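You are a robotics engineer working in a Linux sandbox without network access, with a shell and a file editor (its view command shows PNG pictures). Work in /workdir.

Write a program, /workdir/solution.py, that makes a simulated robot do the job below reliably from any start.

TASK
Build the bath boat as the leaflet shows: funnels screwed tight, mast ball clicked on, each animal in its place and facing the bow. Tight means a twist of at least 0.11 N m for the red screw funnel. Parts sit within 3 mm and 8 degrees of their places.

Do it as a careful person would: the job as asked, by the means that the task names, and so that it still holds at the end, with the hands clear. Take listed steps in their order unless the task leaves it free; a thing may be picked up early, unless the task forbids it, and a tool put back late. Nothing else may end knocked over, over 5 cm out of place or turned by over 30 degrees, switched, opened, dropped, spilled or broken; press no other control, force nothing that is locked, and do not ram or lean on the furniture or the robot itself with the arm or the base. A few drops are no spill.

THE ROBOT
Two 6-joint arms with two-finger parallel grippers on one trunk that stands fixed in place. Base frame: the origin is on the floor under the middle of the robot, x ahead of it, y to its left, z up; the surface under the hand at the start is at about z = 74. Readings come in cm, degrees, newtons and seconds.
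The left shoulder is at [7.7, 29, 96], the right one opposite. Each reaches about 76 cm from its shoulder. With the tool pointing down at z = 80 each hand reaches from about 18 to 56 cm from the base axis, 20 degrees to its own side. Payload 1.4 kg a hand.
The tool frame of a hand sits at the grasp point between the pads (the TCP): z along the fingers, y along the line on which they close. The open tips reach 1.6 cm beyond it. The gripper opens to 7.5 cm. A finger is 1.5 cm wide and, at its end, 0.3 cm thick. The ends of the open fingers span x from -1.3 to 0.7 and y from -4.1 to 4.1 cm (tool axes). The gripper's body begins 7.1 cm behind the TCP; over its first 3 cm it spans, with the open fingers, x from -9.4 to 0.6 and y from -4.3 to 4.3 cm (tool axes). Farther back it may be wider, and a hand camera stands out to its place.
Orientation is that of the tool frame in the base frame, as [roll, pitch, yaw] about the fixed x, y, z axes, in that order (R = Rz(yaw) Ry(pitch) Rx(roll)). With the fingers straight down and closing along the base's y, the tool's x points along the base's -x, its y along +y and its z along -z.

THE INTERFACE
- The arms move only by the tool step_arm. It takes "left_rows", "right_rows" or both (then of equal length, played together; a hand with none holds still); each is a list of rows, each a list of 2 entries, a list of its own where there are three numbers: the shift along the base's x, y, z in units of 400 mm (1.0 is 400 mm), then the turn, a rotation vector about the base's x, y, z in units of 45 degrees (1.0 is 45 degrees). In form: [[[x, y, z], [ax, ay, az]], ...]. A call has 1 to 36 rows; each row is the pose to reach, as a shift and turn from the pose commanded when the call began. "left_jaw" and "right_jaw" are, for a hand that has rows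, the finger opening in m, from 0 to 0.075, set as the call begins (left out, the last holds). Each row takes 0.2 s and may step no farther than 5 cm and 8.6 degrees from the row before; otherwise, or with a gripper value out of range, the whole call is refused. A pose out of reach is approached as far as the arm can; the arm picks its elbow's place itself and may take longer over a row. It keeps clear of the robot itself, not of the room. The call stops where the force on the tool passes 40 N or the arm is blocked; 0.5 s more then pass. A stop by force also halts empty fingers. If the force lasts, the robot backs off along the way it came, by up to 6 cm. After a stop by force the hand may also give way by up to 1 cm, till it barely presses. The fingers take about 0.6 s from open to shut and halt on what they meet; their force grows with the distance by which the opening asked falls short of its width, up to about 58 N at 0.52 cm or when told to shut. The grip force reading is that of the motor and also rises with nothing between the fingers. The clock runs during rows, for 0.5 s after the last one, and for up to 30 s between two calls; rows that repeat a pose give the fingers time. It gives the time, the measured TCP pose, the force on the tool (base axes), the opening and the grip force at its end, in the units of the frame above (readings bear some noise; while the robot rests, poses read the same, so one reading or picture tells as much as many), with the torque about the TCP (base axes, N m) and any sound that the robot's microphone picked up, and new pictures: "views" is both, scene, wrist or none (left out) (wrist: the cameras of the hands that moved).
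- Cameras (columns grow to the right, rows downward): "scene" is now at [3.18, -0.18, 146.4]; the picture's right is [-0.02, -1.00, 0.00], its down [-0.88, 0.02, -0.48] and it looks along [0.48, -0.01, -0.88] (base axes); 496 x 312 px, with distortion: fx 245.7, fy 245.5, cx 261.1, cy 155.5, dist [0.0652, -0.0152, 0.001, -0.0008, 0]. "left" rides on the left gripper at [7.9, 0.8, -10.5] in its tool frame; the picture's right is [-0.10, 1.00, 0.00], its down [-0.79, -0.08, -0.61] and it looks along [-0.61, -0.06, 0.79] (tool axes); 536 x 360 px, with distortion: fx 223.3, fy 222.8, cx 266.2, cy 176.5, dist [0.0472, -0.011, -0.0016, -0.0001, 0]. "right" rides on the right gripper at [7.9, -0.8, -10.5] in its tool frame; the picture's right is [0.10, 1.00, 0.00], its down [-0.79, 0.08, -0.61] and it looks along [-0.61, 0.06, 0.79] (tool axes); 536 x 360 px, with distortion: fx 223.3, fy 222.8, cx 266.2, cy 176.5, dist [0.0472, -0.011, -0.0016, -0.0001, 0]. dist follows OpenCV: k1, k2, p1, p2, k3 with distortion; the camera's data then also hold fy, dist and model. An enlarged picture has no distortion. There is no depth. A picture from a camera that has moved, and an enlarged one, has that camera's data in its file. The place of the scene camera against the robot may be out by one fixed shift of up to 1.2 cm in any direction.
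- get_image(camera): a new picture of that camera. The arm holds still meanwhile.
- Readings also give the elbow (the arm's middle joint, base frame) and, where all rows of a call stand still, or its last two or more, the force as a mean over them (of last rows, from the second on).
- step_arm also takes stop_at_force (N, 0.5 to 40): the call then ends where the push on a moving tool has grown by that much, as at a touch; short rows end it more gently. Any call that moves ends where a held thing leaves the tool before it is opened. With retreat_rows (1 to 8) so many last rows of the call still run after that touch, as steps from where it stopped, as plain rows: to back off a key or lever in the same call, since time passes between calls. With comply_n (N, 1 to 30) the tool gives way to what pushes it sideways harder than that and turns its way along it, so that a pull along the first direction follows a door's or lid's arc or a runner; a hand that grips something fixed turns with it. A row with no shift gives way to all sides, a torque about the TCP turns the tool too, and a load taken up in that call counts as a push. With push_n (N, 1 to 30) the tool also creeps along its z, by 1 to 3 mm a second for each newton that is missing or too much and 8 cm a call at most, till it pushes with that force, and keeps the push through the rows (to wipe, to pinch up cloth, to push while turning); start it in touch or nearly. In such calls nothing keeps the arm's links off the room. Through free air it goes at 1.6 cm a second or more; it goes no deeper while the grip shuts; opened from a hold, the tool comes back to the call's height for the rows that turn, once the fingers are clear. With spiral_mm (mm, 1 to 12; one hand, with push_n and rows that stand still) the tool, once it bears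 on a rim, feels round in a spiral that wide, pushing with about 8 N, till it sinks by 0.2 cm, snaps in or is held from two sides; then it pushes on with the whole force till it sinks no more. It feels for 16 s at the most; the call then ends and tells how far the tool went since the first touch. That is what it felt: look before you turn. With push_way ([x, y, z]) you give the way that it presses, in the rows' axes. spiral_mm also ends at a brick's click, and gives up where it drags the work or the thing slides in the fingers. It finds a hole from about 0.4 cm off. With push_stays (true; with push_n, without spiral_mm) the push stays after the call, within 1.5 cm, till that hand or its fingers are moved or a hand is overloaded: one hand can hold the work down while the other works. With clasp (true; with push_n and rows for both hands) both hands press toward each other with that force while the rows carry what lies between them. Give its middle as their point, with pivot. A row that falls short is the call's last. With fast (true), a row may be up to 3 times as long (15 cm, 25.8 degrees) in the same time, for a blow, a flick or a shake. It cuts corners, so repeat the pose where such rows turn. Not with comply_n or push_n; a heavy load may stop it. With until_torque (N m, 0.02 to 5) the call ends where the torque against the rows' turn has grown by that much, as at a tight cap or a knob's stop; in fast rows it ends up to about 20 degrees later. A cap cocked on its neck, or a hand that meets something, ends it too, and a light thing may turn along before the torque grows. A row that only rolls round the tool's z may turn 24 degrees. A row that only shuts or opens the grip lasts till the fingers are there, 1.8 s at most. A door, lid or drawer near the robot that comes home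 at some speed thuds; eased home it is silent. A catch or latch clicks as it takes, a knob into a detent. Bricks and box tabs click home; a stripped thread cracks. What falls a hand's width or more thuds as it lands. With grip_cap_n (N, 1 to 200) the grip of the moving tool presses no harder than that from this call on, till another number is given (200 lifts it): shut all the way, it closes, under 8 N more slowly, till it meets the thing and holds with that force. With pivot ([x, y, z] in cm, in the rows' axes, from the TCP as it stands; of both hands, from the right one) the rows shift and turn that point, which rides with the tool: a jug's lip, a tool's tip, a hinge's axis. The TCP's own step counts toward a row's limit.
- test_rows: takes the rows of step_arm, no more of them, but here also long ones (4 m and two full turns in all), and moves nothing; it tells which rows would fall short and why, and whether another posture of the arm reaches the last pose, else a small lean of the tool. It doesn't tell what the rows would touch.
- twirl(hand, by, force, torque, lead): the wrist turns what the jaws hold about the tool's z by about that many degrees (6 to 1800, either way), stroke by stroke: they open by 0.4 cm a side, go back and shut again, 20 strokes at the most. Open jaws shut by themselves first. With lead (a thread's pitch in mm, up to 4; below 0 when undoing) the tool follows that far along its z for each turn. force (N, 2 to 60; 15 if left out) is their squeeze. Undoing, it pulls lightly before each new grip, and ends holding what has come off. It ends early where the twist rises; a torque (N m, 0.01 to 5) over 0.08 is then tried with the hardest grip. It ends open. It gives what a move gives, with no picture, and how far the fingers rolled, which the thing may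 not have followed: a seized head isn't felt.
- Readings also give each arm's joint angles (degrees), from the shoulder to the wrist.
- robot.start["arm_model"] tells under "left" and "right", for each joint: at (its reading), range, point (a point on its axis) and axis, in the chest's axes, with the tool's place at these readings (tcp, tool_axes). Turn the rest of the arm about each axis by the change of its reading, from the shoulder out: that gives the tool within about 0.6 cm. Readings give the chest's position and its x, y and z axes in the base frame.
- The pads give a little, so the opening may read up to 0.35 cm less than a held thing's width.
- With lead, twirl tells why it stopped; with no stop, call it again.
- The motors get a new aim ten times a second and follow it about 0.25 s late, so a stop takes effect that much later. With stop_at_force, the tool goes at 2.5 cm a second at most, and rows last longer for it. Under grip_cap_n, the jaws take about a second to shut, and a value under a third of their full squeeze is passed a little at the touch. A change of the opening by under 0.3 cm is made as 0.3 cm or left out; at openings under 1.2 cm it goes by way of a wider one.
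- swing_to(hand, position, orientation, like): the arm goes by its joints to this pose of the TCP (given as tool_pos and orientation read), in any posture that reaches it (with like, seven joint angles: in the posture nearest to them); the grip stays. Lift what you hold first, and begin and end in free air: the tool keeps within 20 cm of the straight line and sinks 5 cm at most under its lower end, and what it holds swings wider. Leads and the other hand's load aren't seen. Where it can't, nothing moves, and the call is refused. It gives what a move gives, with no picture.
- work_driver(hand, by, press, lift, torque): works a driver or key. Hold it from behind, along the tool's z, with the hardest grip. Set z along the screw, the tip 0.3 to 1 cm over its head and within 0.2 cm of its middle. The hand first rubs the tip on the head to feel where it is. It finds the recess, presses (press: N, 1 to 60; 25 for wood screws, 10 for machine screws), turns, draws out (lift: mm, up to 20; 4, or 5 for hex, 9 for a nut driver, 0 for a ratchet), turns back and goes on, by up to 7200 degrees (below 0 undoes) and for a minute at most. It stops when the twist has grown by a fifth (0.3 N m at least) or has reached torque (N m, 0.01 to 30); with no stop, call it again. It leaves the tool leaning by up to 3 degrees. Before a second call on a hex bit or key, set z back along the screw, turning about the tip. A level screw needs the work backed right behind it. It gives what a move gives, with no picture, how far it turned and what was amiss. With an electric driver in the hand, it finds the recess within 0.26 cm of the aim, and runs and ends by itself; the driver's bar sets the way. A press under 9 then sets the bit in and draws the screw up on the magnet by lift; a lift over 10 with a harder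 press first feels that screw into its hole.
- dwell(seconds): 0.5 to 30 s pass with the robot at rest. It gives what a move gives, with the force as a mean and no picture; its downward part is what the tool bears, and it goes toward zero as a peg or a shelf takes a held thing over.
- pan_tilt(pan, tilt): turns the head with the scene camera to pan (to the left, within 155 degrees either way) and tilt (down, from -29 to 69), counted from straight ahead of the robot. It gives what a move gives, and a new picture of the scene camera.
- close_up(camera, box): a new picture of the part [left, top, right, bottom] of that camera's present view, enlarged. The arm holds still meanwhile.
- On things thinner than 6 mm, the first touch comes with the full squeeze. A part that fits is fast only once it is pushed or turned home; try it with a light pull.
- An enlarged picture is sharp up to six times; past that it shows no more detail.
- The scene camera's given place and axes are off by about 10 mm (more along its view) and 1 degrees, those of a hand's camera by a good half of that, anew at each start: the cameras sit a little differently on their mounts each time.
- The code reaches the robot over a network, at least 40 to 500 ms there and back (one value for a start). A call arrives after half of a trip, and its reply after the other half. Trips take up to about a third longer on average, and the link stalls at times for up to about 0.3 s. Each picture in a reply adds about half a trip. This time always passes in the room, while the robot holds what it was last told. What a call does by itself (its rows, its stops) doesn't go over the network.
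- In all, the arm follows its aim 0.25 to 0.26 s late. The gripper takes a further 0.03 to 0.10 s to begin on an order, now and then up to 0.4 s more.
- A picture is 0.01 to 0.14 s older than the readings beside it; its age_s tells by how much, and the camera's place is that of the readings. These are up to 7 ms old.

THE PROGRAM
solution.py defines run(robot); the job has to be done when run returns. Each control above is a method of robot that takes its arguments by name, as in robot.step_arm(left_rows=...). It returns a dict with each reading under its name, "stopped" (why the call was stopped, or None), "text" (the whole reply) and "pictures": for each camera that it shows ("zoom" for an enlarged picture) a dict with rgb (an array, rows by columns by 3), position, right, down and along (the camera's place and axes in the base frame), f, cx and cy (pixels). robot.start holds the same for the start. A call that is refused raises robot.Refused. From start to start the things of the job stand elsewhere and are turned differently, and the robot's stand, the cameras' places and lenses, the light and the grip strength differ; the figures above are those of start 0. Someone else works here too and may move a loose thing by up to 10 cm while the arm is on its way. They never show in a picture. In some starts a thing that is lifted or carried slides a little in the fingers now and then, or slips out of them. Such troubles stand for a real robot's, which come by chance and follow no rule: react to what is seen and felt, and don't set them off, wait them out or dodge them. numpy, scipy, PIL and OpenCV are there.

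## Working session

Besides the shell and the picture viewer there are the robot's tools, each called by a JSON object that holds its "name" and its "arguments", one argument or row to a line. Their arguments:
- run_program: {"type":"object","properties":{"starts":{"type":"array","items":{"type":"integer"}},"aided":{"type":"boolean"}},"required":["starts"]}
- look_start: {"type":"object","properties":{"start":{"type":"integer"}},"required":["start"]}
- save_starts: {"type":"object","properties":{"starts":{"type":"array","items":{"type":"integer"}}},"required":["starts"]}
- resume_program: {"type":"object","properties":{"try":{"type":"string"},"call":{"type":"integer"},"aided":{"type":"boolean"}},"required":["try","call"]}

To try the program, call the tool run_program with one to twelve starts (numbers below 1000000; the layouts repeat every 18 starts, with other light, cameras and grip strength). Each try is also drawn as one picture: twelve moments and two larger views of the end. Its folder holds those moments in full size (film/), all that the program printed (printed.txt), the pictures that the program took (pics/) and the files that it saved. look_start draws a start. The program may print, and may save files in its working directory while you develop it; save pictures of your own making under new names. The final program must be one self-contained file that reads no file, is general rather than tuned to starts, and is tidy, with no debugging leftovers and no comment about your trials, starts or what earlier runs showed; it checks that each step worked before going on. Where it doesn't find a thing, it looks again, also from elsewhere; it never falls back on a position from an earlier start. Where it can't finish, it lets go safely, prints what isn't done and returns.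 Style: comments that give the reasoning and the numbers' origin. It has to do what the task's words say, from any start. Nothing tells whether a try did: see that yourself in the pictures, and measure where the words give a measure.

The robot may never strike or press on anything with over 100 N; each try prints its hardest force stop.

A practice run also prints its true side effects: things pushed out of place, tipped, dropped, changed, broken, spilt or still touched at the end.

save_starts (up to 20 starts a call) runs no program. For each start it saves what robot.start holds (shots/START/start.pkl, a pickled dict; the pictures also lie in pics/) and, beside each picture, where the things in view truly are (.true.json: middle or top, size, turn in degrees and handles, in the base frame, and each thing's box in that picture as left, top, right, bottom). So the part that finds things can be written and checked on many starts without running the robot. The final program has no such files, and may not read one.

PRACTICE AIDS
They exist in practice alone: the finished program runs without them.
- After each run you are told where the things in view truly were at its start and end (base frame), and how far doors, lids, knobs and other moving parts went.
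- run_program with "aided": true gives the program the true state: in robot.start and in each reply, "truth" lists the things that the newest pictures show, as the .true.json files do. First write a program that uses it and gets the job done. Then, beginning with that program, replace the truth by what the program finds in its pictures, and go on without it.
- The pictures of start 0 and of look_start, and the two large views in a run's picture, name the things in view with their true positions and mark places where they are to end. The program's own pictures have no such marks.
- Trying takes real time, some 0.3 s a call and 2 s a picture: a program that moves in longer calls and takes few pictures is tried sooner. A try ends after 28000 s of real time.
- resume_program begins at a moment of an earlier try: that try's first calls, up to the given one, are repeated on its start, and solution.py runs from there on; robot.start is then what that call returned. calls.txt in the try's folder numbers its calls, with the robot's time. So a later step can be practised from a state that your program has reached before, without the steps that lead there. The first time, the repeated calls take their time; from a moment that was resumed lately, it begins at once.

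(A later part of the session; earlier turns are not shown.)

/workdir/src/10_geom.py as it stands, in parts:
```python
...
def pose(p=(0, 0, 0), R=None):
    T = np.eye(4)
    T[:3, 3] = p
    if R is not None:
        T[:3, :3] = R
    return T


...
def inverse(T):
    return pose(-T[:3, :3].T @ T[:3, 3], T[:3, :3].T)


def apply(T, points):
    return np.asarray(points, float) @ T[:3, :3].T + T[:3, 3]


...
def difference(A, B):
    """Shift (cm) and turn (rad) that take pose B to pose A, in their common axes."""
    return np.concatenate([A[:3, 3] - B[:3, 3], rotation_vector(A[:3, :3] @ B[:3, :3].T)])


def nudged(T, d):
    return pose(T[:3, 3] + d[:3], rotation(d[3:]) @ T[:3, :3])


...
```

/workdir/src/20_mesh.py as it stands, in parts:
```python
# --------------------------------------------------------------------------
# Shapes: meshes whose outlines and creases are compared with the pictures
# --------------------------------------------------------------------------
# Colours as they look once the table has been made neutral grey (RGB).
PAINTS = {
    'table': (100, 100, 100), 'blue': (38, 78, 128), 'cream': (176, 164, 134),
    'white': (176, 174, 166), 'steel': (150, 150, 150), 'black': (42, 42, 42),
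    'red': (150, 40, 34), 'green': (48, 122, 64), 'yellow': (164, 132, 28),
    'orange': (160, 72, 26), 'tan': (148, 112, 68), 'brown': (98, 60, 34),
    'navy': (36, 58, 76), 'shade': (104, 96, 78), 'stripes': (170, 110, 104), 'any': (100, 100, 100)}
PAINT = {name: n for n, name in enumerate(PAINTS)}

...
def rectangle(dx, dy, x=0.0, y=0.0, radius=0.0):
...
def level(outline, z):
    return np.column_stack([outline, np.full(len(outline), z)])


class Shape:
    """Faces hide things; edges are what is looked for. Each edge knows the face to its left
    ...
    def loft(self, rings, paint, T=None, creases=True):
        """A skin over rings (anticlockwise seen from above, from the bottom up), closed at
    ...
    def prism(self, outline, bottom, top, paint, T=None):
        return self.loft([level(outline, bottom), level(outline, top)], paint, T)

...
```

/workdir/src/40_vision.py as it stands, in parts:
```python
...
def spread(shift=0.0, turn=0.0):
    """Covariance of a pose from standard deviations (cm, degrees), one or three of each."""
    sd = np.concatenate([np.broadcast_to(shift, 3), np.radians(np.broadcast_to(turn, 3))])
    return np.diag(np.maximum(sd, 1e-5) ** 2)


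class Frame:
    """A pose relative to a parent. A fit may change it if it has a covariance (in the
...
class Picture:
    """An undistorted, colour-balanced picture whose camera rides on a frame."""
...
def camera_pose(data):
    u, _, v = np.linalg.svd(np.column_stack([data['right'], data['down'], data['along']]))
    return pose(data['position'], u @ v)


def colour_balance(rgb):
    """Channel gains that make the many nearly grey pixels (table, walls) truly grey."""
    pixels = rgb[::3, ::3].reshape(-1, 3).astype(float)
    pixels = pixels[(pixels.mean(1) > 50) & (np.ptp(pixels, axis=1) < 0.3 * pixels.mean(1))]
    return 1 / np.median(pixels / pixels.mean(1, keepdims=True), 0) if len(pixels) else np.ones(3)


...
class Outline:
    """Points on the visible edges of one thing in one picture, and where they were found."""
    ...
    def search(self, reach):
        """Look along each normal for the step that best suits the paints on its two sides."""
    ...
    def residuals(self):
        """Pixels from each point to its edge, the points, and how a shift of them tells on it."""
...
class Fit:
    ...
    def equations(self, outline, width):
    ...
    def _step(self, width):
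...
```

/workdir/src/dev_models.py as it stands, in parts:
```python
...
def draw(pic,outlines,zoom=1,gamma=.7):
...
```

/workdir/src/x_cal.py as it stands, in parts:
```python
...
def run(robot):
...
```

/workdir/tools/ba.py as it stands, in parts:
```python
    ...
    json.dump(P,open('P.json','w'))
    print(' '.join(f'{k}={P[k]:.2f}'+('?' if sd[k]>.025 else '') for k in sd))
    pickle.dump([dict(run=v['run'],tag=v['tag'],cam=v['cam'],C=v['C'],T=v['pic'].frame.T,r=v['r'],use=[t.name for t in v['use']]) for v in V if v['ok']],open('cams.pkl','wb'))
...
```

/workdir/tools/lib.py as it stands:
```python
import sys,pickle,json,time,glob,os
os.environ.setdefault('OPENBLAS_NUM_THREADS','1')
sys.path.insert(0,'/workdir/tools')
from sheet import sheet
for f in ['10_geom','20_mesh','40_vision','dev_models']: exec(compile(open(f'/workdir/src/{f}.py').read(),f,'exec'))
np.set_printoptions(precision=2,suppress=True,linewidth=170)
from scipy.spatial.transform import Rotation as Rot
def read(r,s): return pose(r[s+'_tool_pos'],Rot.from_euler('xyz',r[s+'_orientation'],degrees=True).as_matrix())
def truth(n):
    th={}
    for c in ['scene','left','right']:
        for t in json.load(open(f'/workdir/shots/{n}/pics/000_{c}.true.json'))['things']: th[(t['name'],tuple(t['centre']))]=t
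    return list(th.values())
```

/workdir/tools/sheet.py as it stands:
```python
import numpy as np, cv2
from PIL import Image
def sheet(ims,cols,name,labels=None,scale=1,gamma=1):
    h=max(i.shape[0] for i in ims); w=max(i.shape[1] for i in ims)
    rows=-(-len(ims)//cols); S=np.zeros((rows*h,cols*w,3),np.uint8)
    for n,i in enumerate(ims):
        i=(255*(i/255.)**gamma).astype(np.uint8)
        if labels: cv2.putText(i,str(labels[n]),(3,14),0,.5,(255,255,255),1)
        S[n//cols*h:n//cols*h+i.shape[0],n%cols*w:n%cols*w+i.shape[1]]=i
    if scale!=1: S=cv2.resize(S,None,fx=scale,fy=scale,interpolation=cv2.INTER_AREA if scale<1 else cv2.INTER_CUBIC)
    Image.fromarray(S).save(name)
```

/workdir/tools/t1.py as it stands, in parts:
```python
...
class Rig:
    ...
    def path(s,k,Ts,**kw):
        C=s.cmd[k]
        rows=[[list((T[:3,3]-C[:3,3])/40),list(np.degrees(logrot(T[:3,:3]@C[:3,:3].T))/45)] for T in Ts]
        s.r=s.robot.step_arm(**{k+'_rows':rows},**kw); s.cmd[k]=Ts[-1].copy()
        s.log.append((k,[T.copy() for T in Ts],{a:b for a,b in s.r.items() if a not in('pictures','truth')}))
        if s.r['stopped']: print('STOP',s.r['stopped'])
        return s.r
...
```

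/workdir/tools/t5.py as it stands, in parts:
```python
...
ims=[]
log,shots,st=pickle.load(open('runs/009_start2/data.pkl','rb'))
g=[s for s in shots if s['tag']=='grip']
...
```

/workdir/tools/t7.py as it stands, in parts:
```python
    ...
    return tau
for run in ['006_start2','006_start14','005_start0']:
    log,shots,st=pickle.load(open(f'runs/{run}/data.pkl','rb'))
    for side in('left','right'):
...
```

View /workdir/pics/a.png

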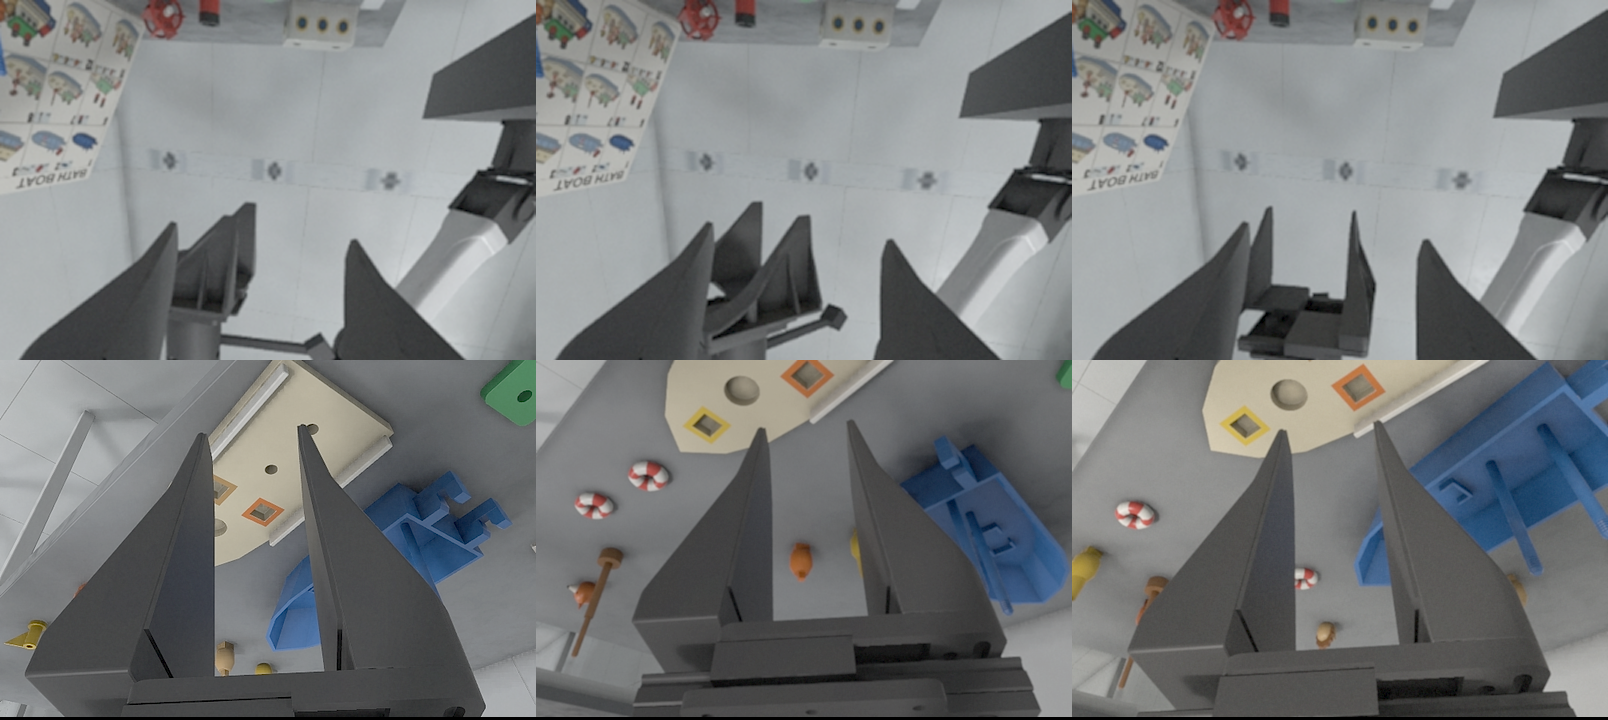

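```bash
cd /workdir; python - <<'E'
import re
s=open('src/20_mesh.py').read()
a=s.index("PAINTS = {"); b=s.index("PAINT = {")
s=s[:a]+'''PAINTS = {
    'table': (100, 100, 100), 'blue': (34, 66, 112), 'cream': (166, 153, 128),
    'white': (168, 164, 156), 'steel': (140, 140, 138), 'black': (42, 41, 41),
    'red': (124, 38, 33), 'green': (42, 100, 54), 'yellow': (160, 128, 36),
    'orange': (150, 76, 33), 'tan': (136, 100, 62), 'brown': (84, 52, 31),
    'navy': (32, 44, 60), 'shade': (90, 82, 65), 'stripes': (160, 104, 98), 'any': (55, 55, 55)}
'''+s[b:]
open('src/20_mesh.py','w').write(s)
E
cat > tools/fba.py <<'E'
from lib import *
ZS=[-7,-6,-4.5,-3,-1.8,-.8,.3,1.4,1.6]
F0={}
for i,z in enumerate(ZS):
    F0[f'xb{i}']=np.interp(z,[-7,-6,-4.5,-3,0,1.4,1.6],[-7,-5,-3.3,-2.3,-.9,-.35,-.25]); F0[f't{i}']=np.interp(z,[-7,-6,-.8,1.4,1.6],[2.3,2.1,.5,.28,.15])
F0.update(xf0=1.,xf1=.55,xft=.1,in0=.0,in1=0.)
def finger(p,s):
    rings=[]
    for i,z in enumerate(ZS):
        xf=np.interp(z,[-7,1.4],[p['xf0'],p['xf1']])-p['xft']*(z>1.5); y0=np.interp(z,[-7,1.6],[p['in0'],p['in1']]); t=p[f't{i}']
        r=np.array([(xf,y0),(xf,t),(p[f'xb{i}'],t*.6),(p[f'xb{i}'],y0)])*(1,s); rings.append(level(r[::s],z))
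    sh=Shape().loft(rings,['any']+['black']*(len(ZS)-2)); sh.sharp[:]=False; return sh
BODY=Shape().prism(rectangle(9,8.6,-3.5),-11,-7,'any')
def load():
    V=[]; M={}
    for run in['009_start2','009_start3','009_start8','009_start13','006_start2']:
        log,shots,st=pickle.load(open(f'runs/{run}/data.pkl','rb'))
        for s in shots:
            if s['tag']=='own':
                k=s['cam']; key=(run[4:],k); H=read(s['r'],k)
                if key not in M: M[key]=Frame(inverse(H)@camera_pose(s),doubt=spread(.45,.5)); M[key].prior=M[key].local.copy()
                w=s['r'][k+'_grip_width']
                V.append(dict(pic=Picture(s,M[key],colour_balance(st['pictures'][k]['rgb'])),free=M[key],th=[Frame(pose((0,sg*w/2,0)),name=sg) for sg in(1,-1)],w=w,body=Frame(np.eye(4),shape=BODY)))
    return V,M
P=dict(F0)
if os.path.exists('F.json'): P.update(json.load(open('F.json')))
V,M=load()
def setshape():
    S={s:finger(P,s) for s in(1,-1)}
    for v in V:
        for t in v['th']: t.shape=S[t.name]
    return S
S=setshape()
def fit(m,reaches):
    # every picture has its own finger frames
    Fs=Fit.__new__(Fit); Fs.free=[m]; Fs.prior=[m.prior]
    for reach in reaches:
        Fs.outlines=[Outline(v['pic'],t,v['th']+[v['body']]) for v in V if v['free'] is m and (reach<10 or v['pic'].f<300) for t in v['th']]
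        for rep in range(3):
            for o in Fs.outlines: o.search(reach)
            for sc in(1,.5): Fs._step(reach*sc)
for m in M.values(): fit(m,(20,14,10,8,6))
keys=list(P); frames=list(M.values()); n0=6*len(frames); N=n0+len(keys)
for reach in [10,10,8,8,6,6,5,4,4,3,3,3]:
    S=setshape(); D={s:[(finger({**P,k:P[k]+1e-3},s).vertices-S[s].vertices)/1e-3 for k in keys] for s in S}
    H=np.zeros((N,N)); g=np.zeros(N)
    for i,f in enumerate(frames): b=slice(6*i,6*i+6); H[b,b]=np.linalg.inv(f.doubt); g[b]=H[b,b]@difference(f.prior,f.local)
    for j,k in enumerate(keys): H[n0+j,n0+j]=1/.4**2; g[n0+j]=(F0[k]-P[k])/.4**2
    Fs=Fit.__new__(Fit)
    for v in V:
        v['out']=[]; Fs.free=[v['free']]; i=frames.index(v['free'])
        for t in v['th']:
            o=Outline(v['pic'],t,v['th']+[v['body']],300); o.search(reach); v['out'].append(o)
            J,r,w=Fs.equations(o,reach*.5); slope=o.residuals()[2]; e=t.shape.edges[o.edge]; sh=o.share[:,None]
            J=np.column_stack([J]+[np.sum((d[e[:,0]]*(1-sh)+d[e[:,1]]*sh)*slope,1) for d in D[t.name]]); cols=list(range(6*i,6*i+6))+list(range(n0,N))
            H[np.ix_(cols,cols)]+=J.T@(J*w[:,None]); g[cols]+=J.T@(r*w)
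    d=np.linalg.solve(H,g)*1.3
    for i,f in enumerate(frames): f.local=nudged(f.local,d[6*i:6*i+6])
    for j,k in enumerate(keys): P[k]+=d[n0+j]
json.dump(P,open('F.json','w'))
print(' '.join(f'{k}={P[k]:.2f}' for k in keys))
for k,m in M.items(): d=difference(m.local,m.prior); print(k,d[:3],np.degrees(d[3:]))
Z=[v for v in V if v['pic'].f>300]
sheet([draw(v['pic'],v['out'],1,.5) for v in (Z[0],Z[2],Z[4],Z[13],Z[21],Z[32])],3,'pics/a.png')
E
python tools/fba.py
```

```text
xb0=-7.00 t0=2.30 xb1=-5.02 t1=2.46 xb2=-5.29 t2=1.99 xb3=-4.04 t3=1.38 xb4=-3.05 t4=0.91 xb5=-2.23 t5=0.64 xb6=-1.29 t6=0.48 xb7=-0.01 t7=0.29 xb8=1.90 t8=0.32 xf0=1.22 xf1=1.02 xft=0.15 in0=0.36 in1=-0.02
('start2', 'left') [-0.23 -0.58  0.53] [-0.3   0.3  -0.16]
('start2', 'right') [ 0.76  0.01 -0.49] [ 0.14 -0.16 -0.63]
('start3', 'left') [0.21 0.38 0.65] [-0.05  0.09  0.14]
('start3', 'right') [ 0.34  0.41 -0.13] [-0.3   0.02 -0.31]
('start8', 'left') [ 1.04 -0.12 -0.83] [0.28 0.22 0.38]
('start8', 'right') [ 1.1  -0.62 -0.12] [0.08 0.27 0.59]
('start13', 'left') [0.56 0.21 0.07] [-0.38 -0.01  0.33]
('start13', 'right') [0.45 0.   0.64] [-0.1  -0.39 -0.07]
```

View /workdir/pics/a.png

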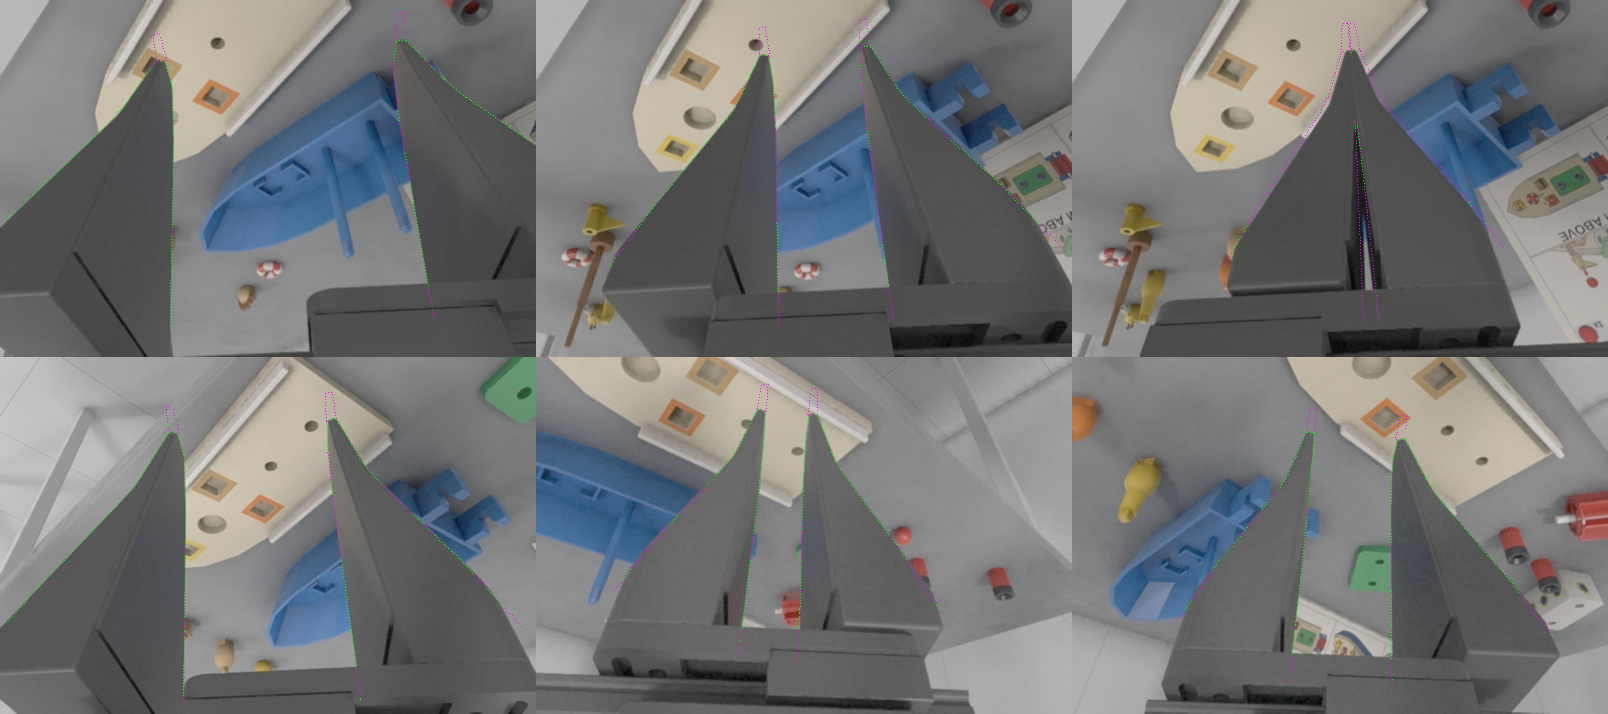

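```bash
cd /workdir; rm F.json; cat > tools/t5.py <<'E'
from lib import *
ims=[]
log,shots,st=pickle.load(open('runs/009_start2/data.pkl','rb'))
own=[s for s in shots if s['tag']=='own' and s['f']>300 and s['cam']=='left']
for s in own[:5]:
    ims.append(s['rgb'][20:140]); print(s['r']['left_grip_width'],s['f'],s['cx'],s['cy'])
im=np.vstack(ims[:5:2]); 
M=inverse(read(own[0]['r'],'left'))@camera_pose(own[0]); print(M)
for s in own[:5]:
    w=s['r']['left_grip_width']; X=apply(inverse(M),[(.4,w/2+.1,1.6),(.4,-w/2-.1,1.6)]); print(w,X[:,:2]/X[:,2:]*s['f']+(s['cx'],s['cy']),X[:,2])
sheet([im],1,'pics/a.png',gamma=.5,scale=3)
E
python tools/t5.py
```

```text
7.5 402.6 264.8 101.6
4.99 402.6 264.8 101.6
2.99 402.6 264.8 101.6
1.5 402.6 264.8 101.6
0.0 402.6 264.8 101.6
[[ -0.1   -0.79  -0.61   7.88]
 [  1.    -0.08  -0.06   0.75]
 [  0.    -0.61   0.79 -10.42]
 [  0.     0.     0.     1.  ]]
7.5 [[376.28  51.21]
 [157.42  69.42]] [13.86 14.34]
4.99 [[339.59  54.26]
 [192.1   66.54]] [13.94 14.26]
2.99 [[310.65  56.67]
 [220.    64.22]] [14.  14.2]
1.5 [[289.25  58.45]
 [240.95  62.47]] [14.05 14.15]
0.0 [[267.85  60.23]
 [262.17  60.71]] [14.09 14.11]
```

View /workdir/pics/a.png

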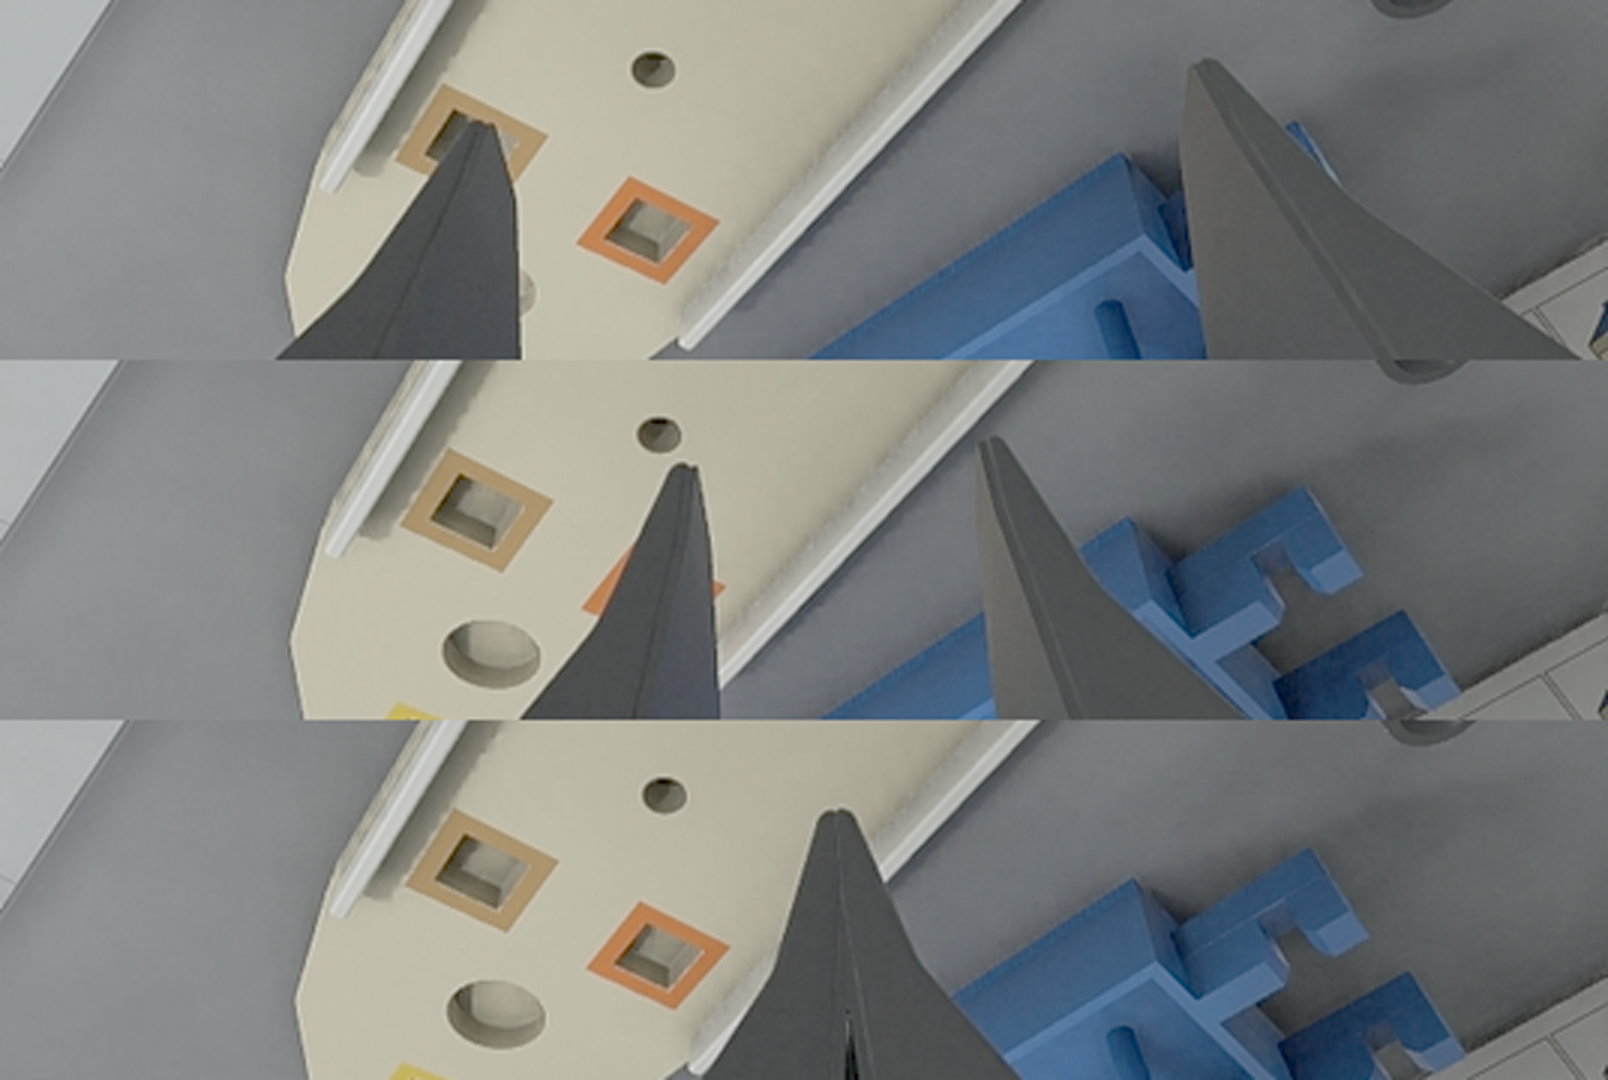

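```bash
cd /workdir; python - <<'E'
s=open('tools/fba.py').read()
s=s.replace("ZS=[-7,-6,-4.5,-3,-1.8,-.8,.3,1.4,1.6]","ZS=[-7,-5.2,-4.2,-3,-1.8,-.6,1.45]")
s=s.replace("F0.update(xf0=1.,xf1=.55,xft=.1,in0=.0,in1=0.)","F0.update(xf0=1.,xf1=.55,in0=.3,in1=0.,inb=0.,inz=0.)")
a=s.index("def finger"); b=s.index("BODY=")
s=s[:a]+'''def finger(p,s):
    rings=[]
    for i,z in enumerate(ZS):
        xf=np.interp(z,[-7,1.45],[p['xf0'],p['xf1']]); y0=np.interp(z,[-7,-.6,1.45],[p['in0'],p['inz'],p['in1']]); t=p[f't{i}']; xb=p[f'xb{i}'] if z<1 else xf-.85
        r=np.array([(xf,y0),(xf,t),(xb,y0+.15),(xb,y0+p['inb']*(1.45-z)/8)]); rings.append(level((r*(1,s))[::s],z))
    r=(r-r.mean(0))*(.9,.4)+r.mean(0)*(1,.8); rings.append(level((r*(1,s))[::s],1.6))
    sh=Shape().loft(rings,['any']+['black']*(len(ZS)-1)); sh.sharp[:]=False; return sh
'''+s[b:]
s=s.replace("d=np.linalg.solve(H,g)*1.3","d=np.linalg.solve(H,g); d*=min(1.2,.15/abs(d[n0:]).max())")
s=s.replace("[10,10,8,8,6,6,5,4,4,3,3,3]","[12]*6+[8]*6+[6,6,6,5,5,4,4,3,3,3]")
s=s.replace("k=s['cam']; key","k=s['cam']\n                if s['r'][k+'_grip_width']<.5: continue\n                key")
s=s.replace("(Z[0],Z[2],Z[4],Z[13],Z[21],Z[32])","(Z[0],Z[2],Z[3],Z[13],Z[21],Z[32])")
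open('tools/fba.py','w').write(s)
E
python tools/fba.py
```

```text
xb0=-7.00 t0=2.30 xb1=-3.38 t1=2.16 xb2=-4.88 t2=1.75 xb3=-3.76 t3=1.25 xb4=-2.61 t4=0.77 xb5=-1.51 t5=0.55 xb6=-0.32 t6=0.20 xf0=0.96 xf1=1.02 in0=0.40 in1=0.05 inb=0.03 inz=0.00
('start2', 'left') [-0.38 -0.61 -0.07] [-0.38  0.99 -0.25]
('start2', 'right') [ 0.62  0.06 -1.11] [ 0.24  0.43 -0.43]
('start3', 'left') [0.07 0.36 0.04] [-0.04  0.77  0.04]
('start3', 'right') [ 1.3  -1.26  1.59] [-8.93 -5.76 -0.61]
('start8', 'left') [ 0.88 -0.23 -1.48] [0.03 0.93 0.06]
('start8', 'right') [ 0.96 -0.64 -0.74] [-0.02  0.92  0.58]
('start13', 'left') [ 0.41  0.19 -0.55] [-0.4   0.7   0.24]
('start13', 'right') [0.31 0.02 0.03] [-0.09  0.29  0.04]
```

View /workdir/pics/a.png

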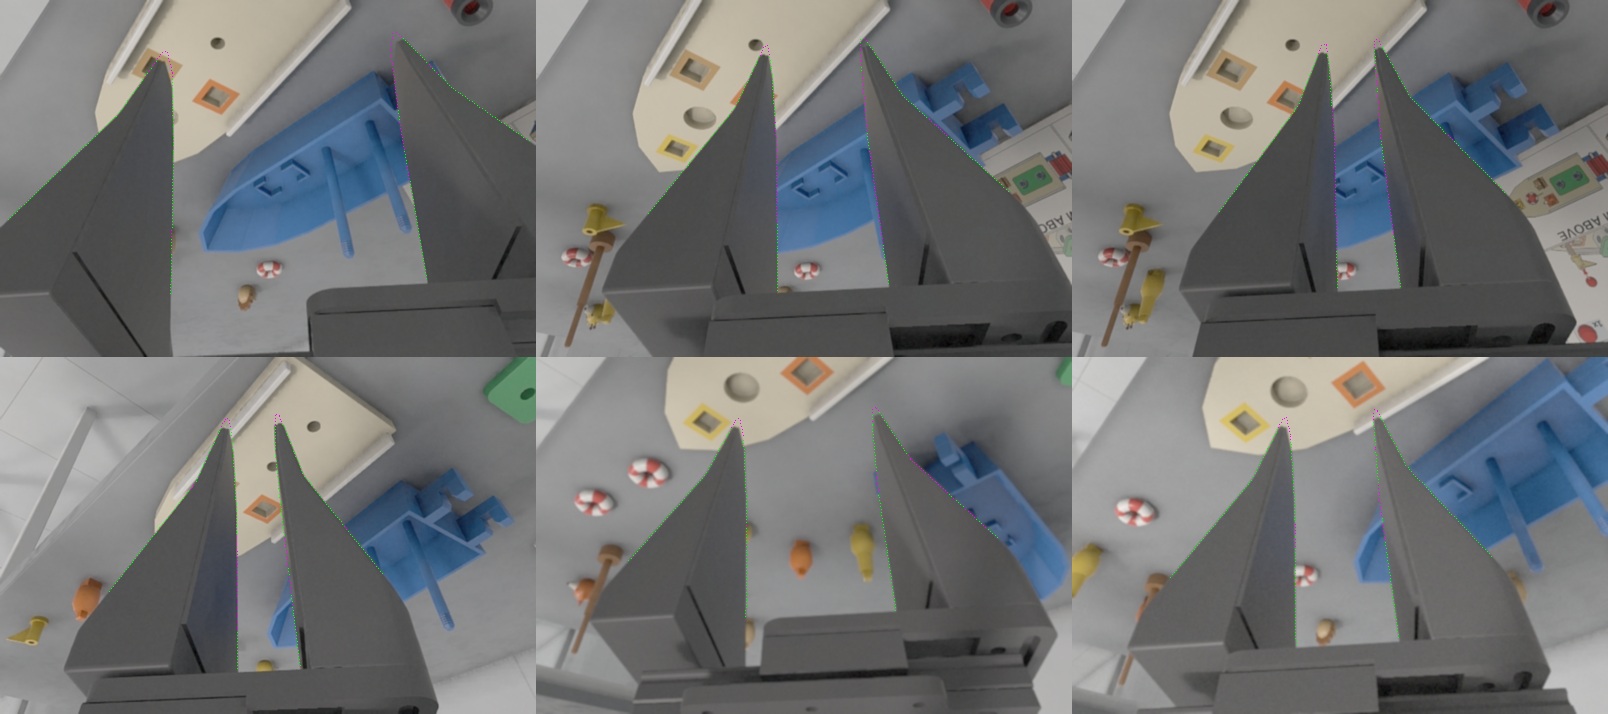

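```bash
cd /workdir; rm F.json; python - <<'E'
s=open('tools/fba.py').read()
s=s.replace("inb=0.,inz=0.)","inb=0.,inz=0.,dz=-.3,kz=0.)")
s=s.replace("rings.append(level((r*(1,s))[::s],z))","rings.append(level((r*(1,s))[::s],z+p['dz']*(z>1)+p['kz']*(z==-.6)))")
s=s.replace("[::s],1.6))","[::s],1.6+p['dz']))")
s=s.replace("doubt=spread(.45,.5)","doubt=spread(.45,.1)")
s=s.replace("ZS=[-7,-5.2,-4.2,-3,-1.8,-.6,1.45]","ZS=[-7,-4.5,-3,-1.8,-.6,1.45]")
s=s.replace("[12]*6+[8]*6","[14]*10+[8]*6")
s=s.replace("np.interp(z,[-7,-6,-4.5,-3,0,1.4,1.6],[-7,-5,-3.3,-2.3,-.9,-.35,-.25])","np.interp(z,[-7,-4.5,-3,0,1.4,1.6],[-7,-5,-3.7,-1.3,-.35,-.25])")
s=s.replace("for m in M.values(): fit(m,(20,14,10,8,6))","for m in M.values():\n    d=m.doubt; m.doubt=spread(.45,.01); fit(m,(24,20,14,10,8,6)); m.doubt=d")
open('tools/fba.py','w').write(s)
E
python tools/fba.py
```

```text
xb0=-7.00 t0=2.30 xb1=-5.42 t1=1.86 xb2=-4.02 t2=1.25 xb3=-2.91 t3=0.77 xb4=-1.51 t4=0.49 xb5=-0.32 t5=0.31 xf0=0.70 xf1=0.59 in0=0.41 in1=0.01 inb=0.01 inz=0.00 dz=-0.55 kz=0.42
('start2', 'left') [-0.61 -0.59  0.02] [-0.32  0.14 -0.2 ]
('start2', 'right') [ 0.37  0.08 -1.04] [ 0.23 -0.16 -0.35]
('start3', 'left') [-0.17  0.37  0.13] [-0.02 -0.01  0.03]
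('start3', 'right') [-0.05  0.47 -0.67] [-0.17 -0.01 -0.14]
('start8', 'left') [ 0.67 -0.24 -1.38] [0.03 0.1  0.04]
('start8', 'right') [ 0.72 -0.67 -0.63] [-0.09  0.15  0.47]
('start13', 'left') [ 0.17  0.2  -0.46] [-0.33 -0.04  0.23]
('start13', 'right') [0.04 0.03 0.08] [-0.07 -0.26  0.04]
```

View /workdir/pics/a.png

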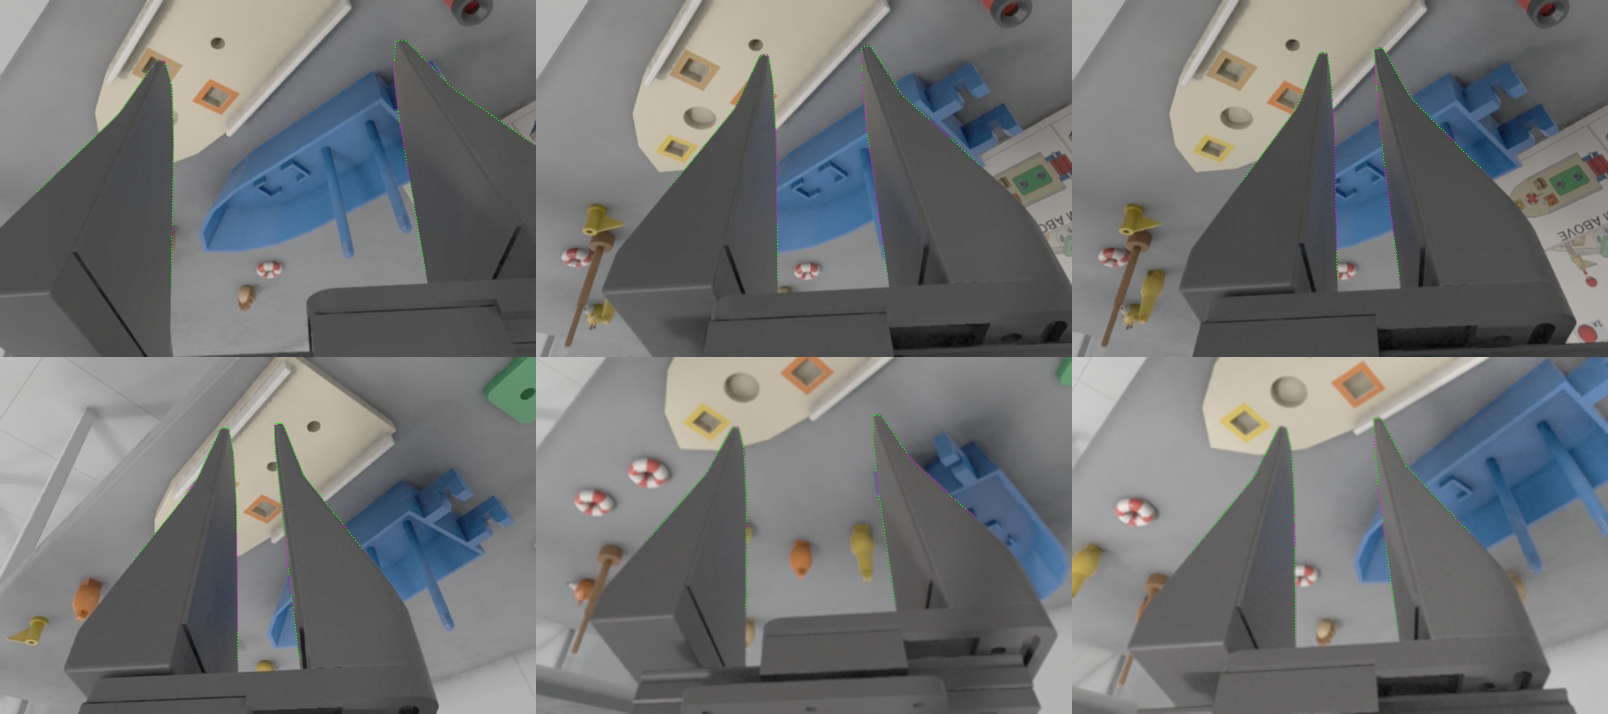

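```bash
cd /workdir
cat > tools/t5.py <<'E'
from lib import *
ims=[]
for n in(2,3,8,13):
    log,shots,st=pickle.load(open(f'runs/009_start{n}/data.pkl','rb'))
    ims.append(shots[0]['rgb']); print(shots[0]['f'],shots[0]['position'],shots[1]['f'])
for n in (0,1,4,5,6,7,9,10):
    st=pickle.load(open(f'shots/{n}/start.pkl','rb')); ims.append(st['pictures']['scene']['rgb'])
sheet(ims,3,'pics/a.png',gamma=.8)
print({t['name'] for n in range(18) for t in truth(n)})
E
python tools/t5.py
```

```text
234.4 [  4.58  -0.02 147.81] 714.5
186.2 [  4.59  -0.   147.81] 573.2
234.8 [  4.58   0.02 147.81] 715.8
190.5 [  4.58  -0.01 147.81] 585.3
{'lion body', 'red paddle wheel', 'striped lifebuoy', 'giraffe head', 'lion head', 'cream boat deck', 'red screw funnel', 'brown boat mast', 'yellow pennant', 'blue boat hull', 'green cabin roof', 'giraffe body', 'fox head', 'white boat cabin', 'fox body', 'steel ballast bar'}
```

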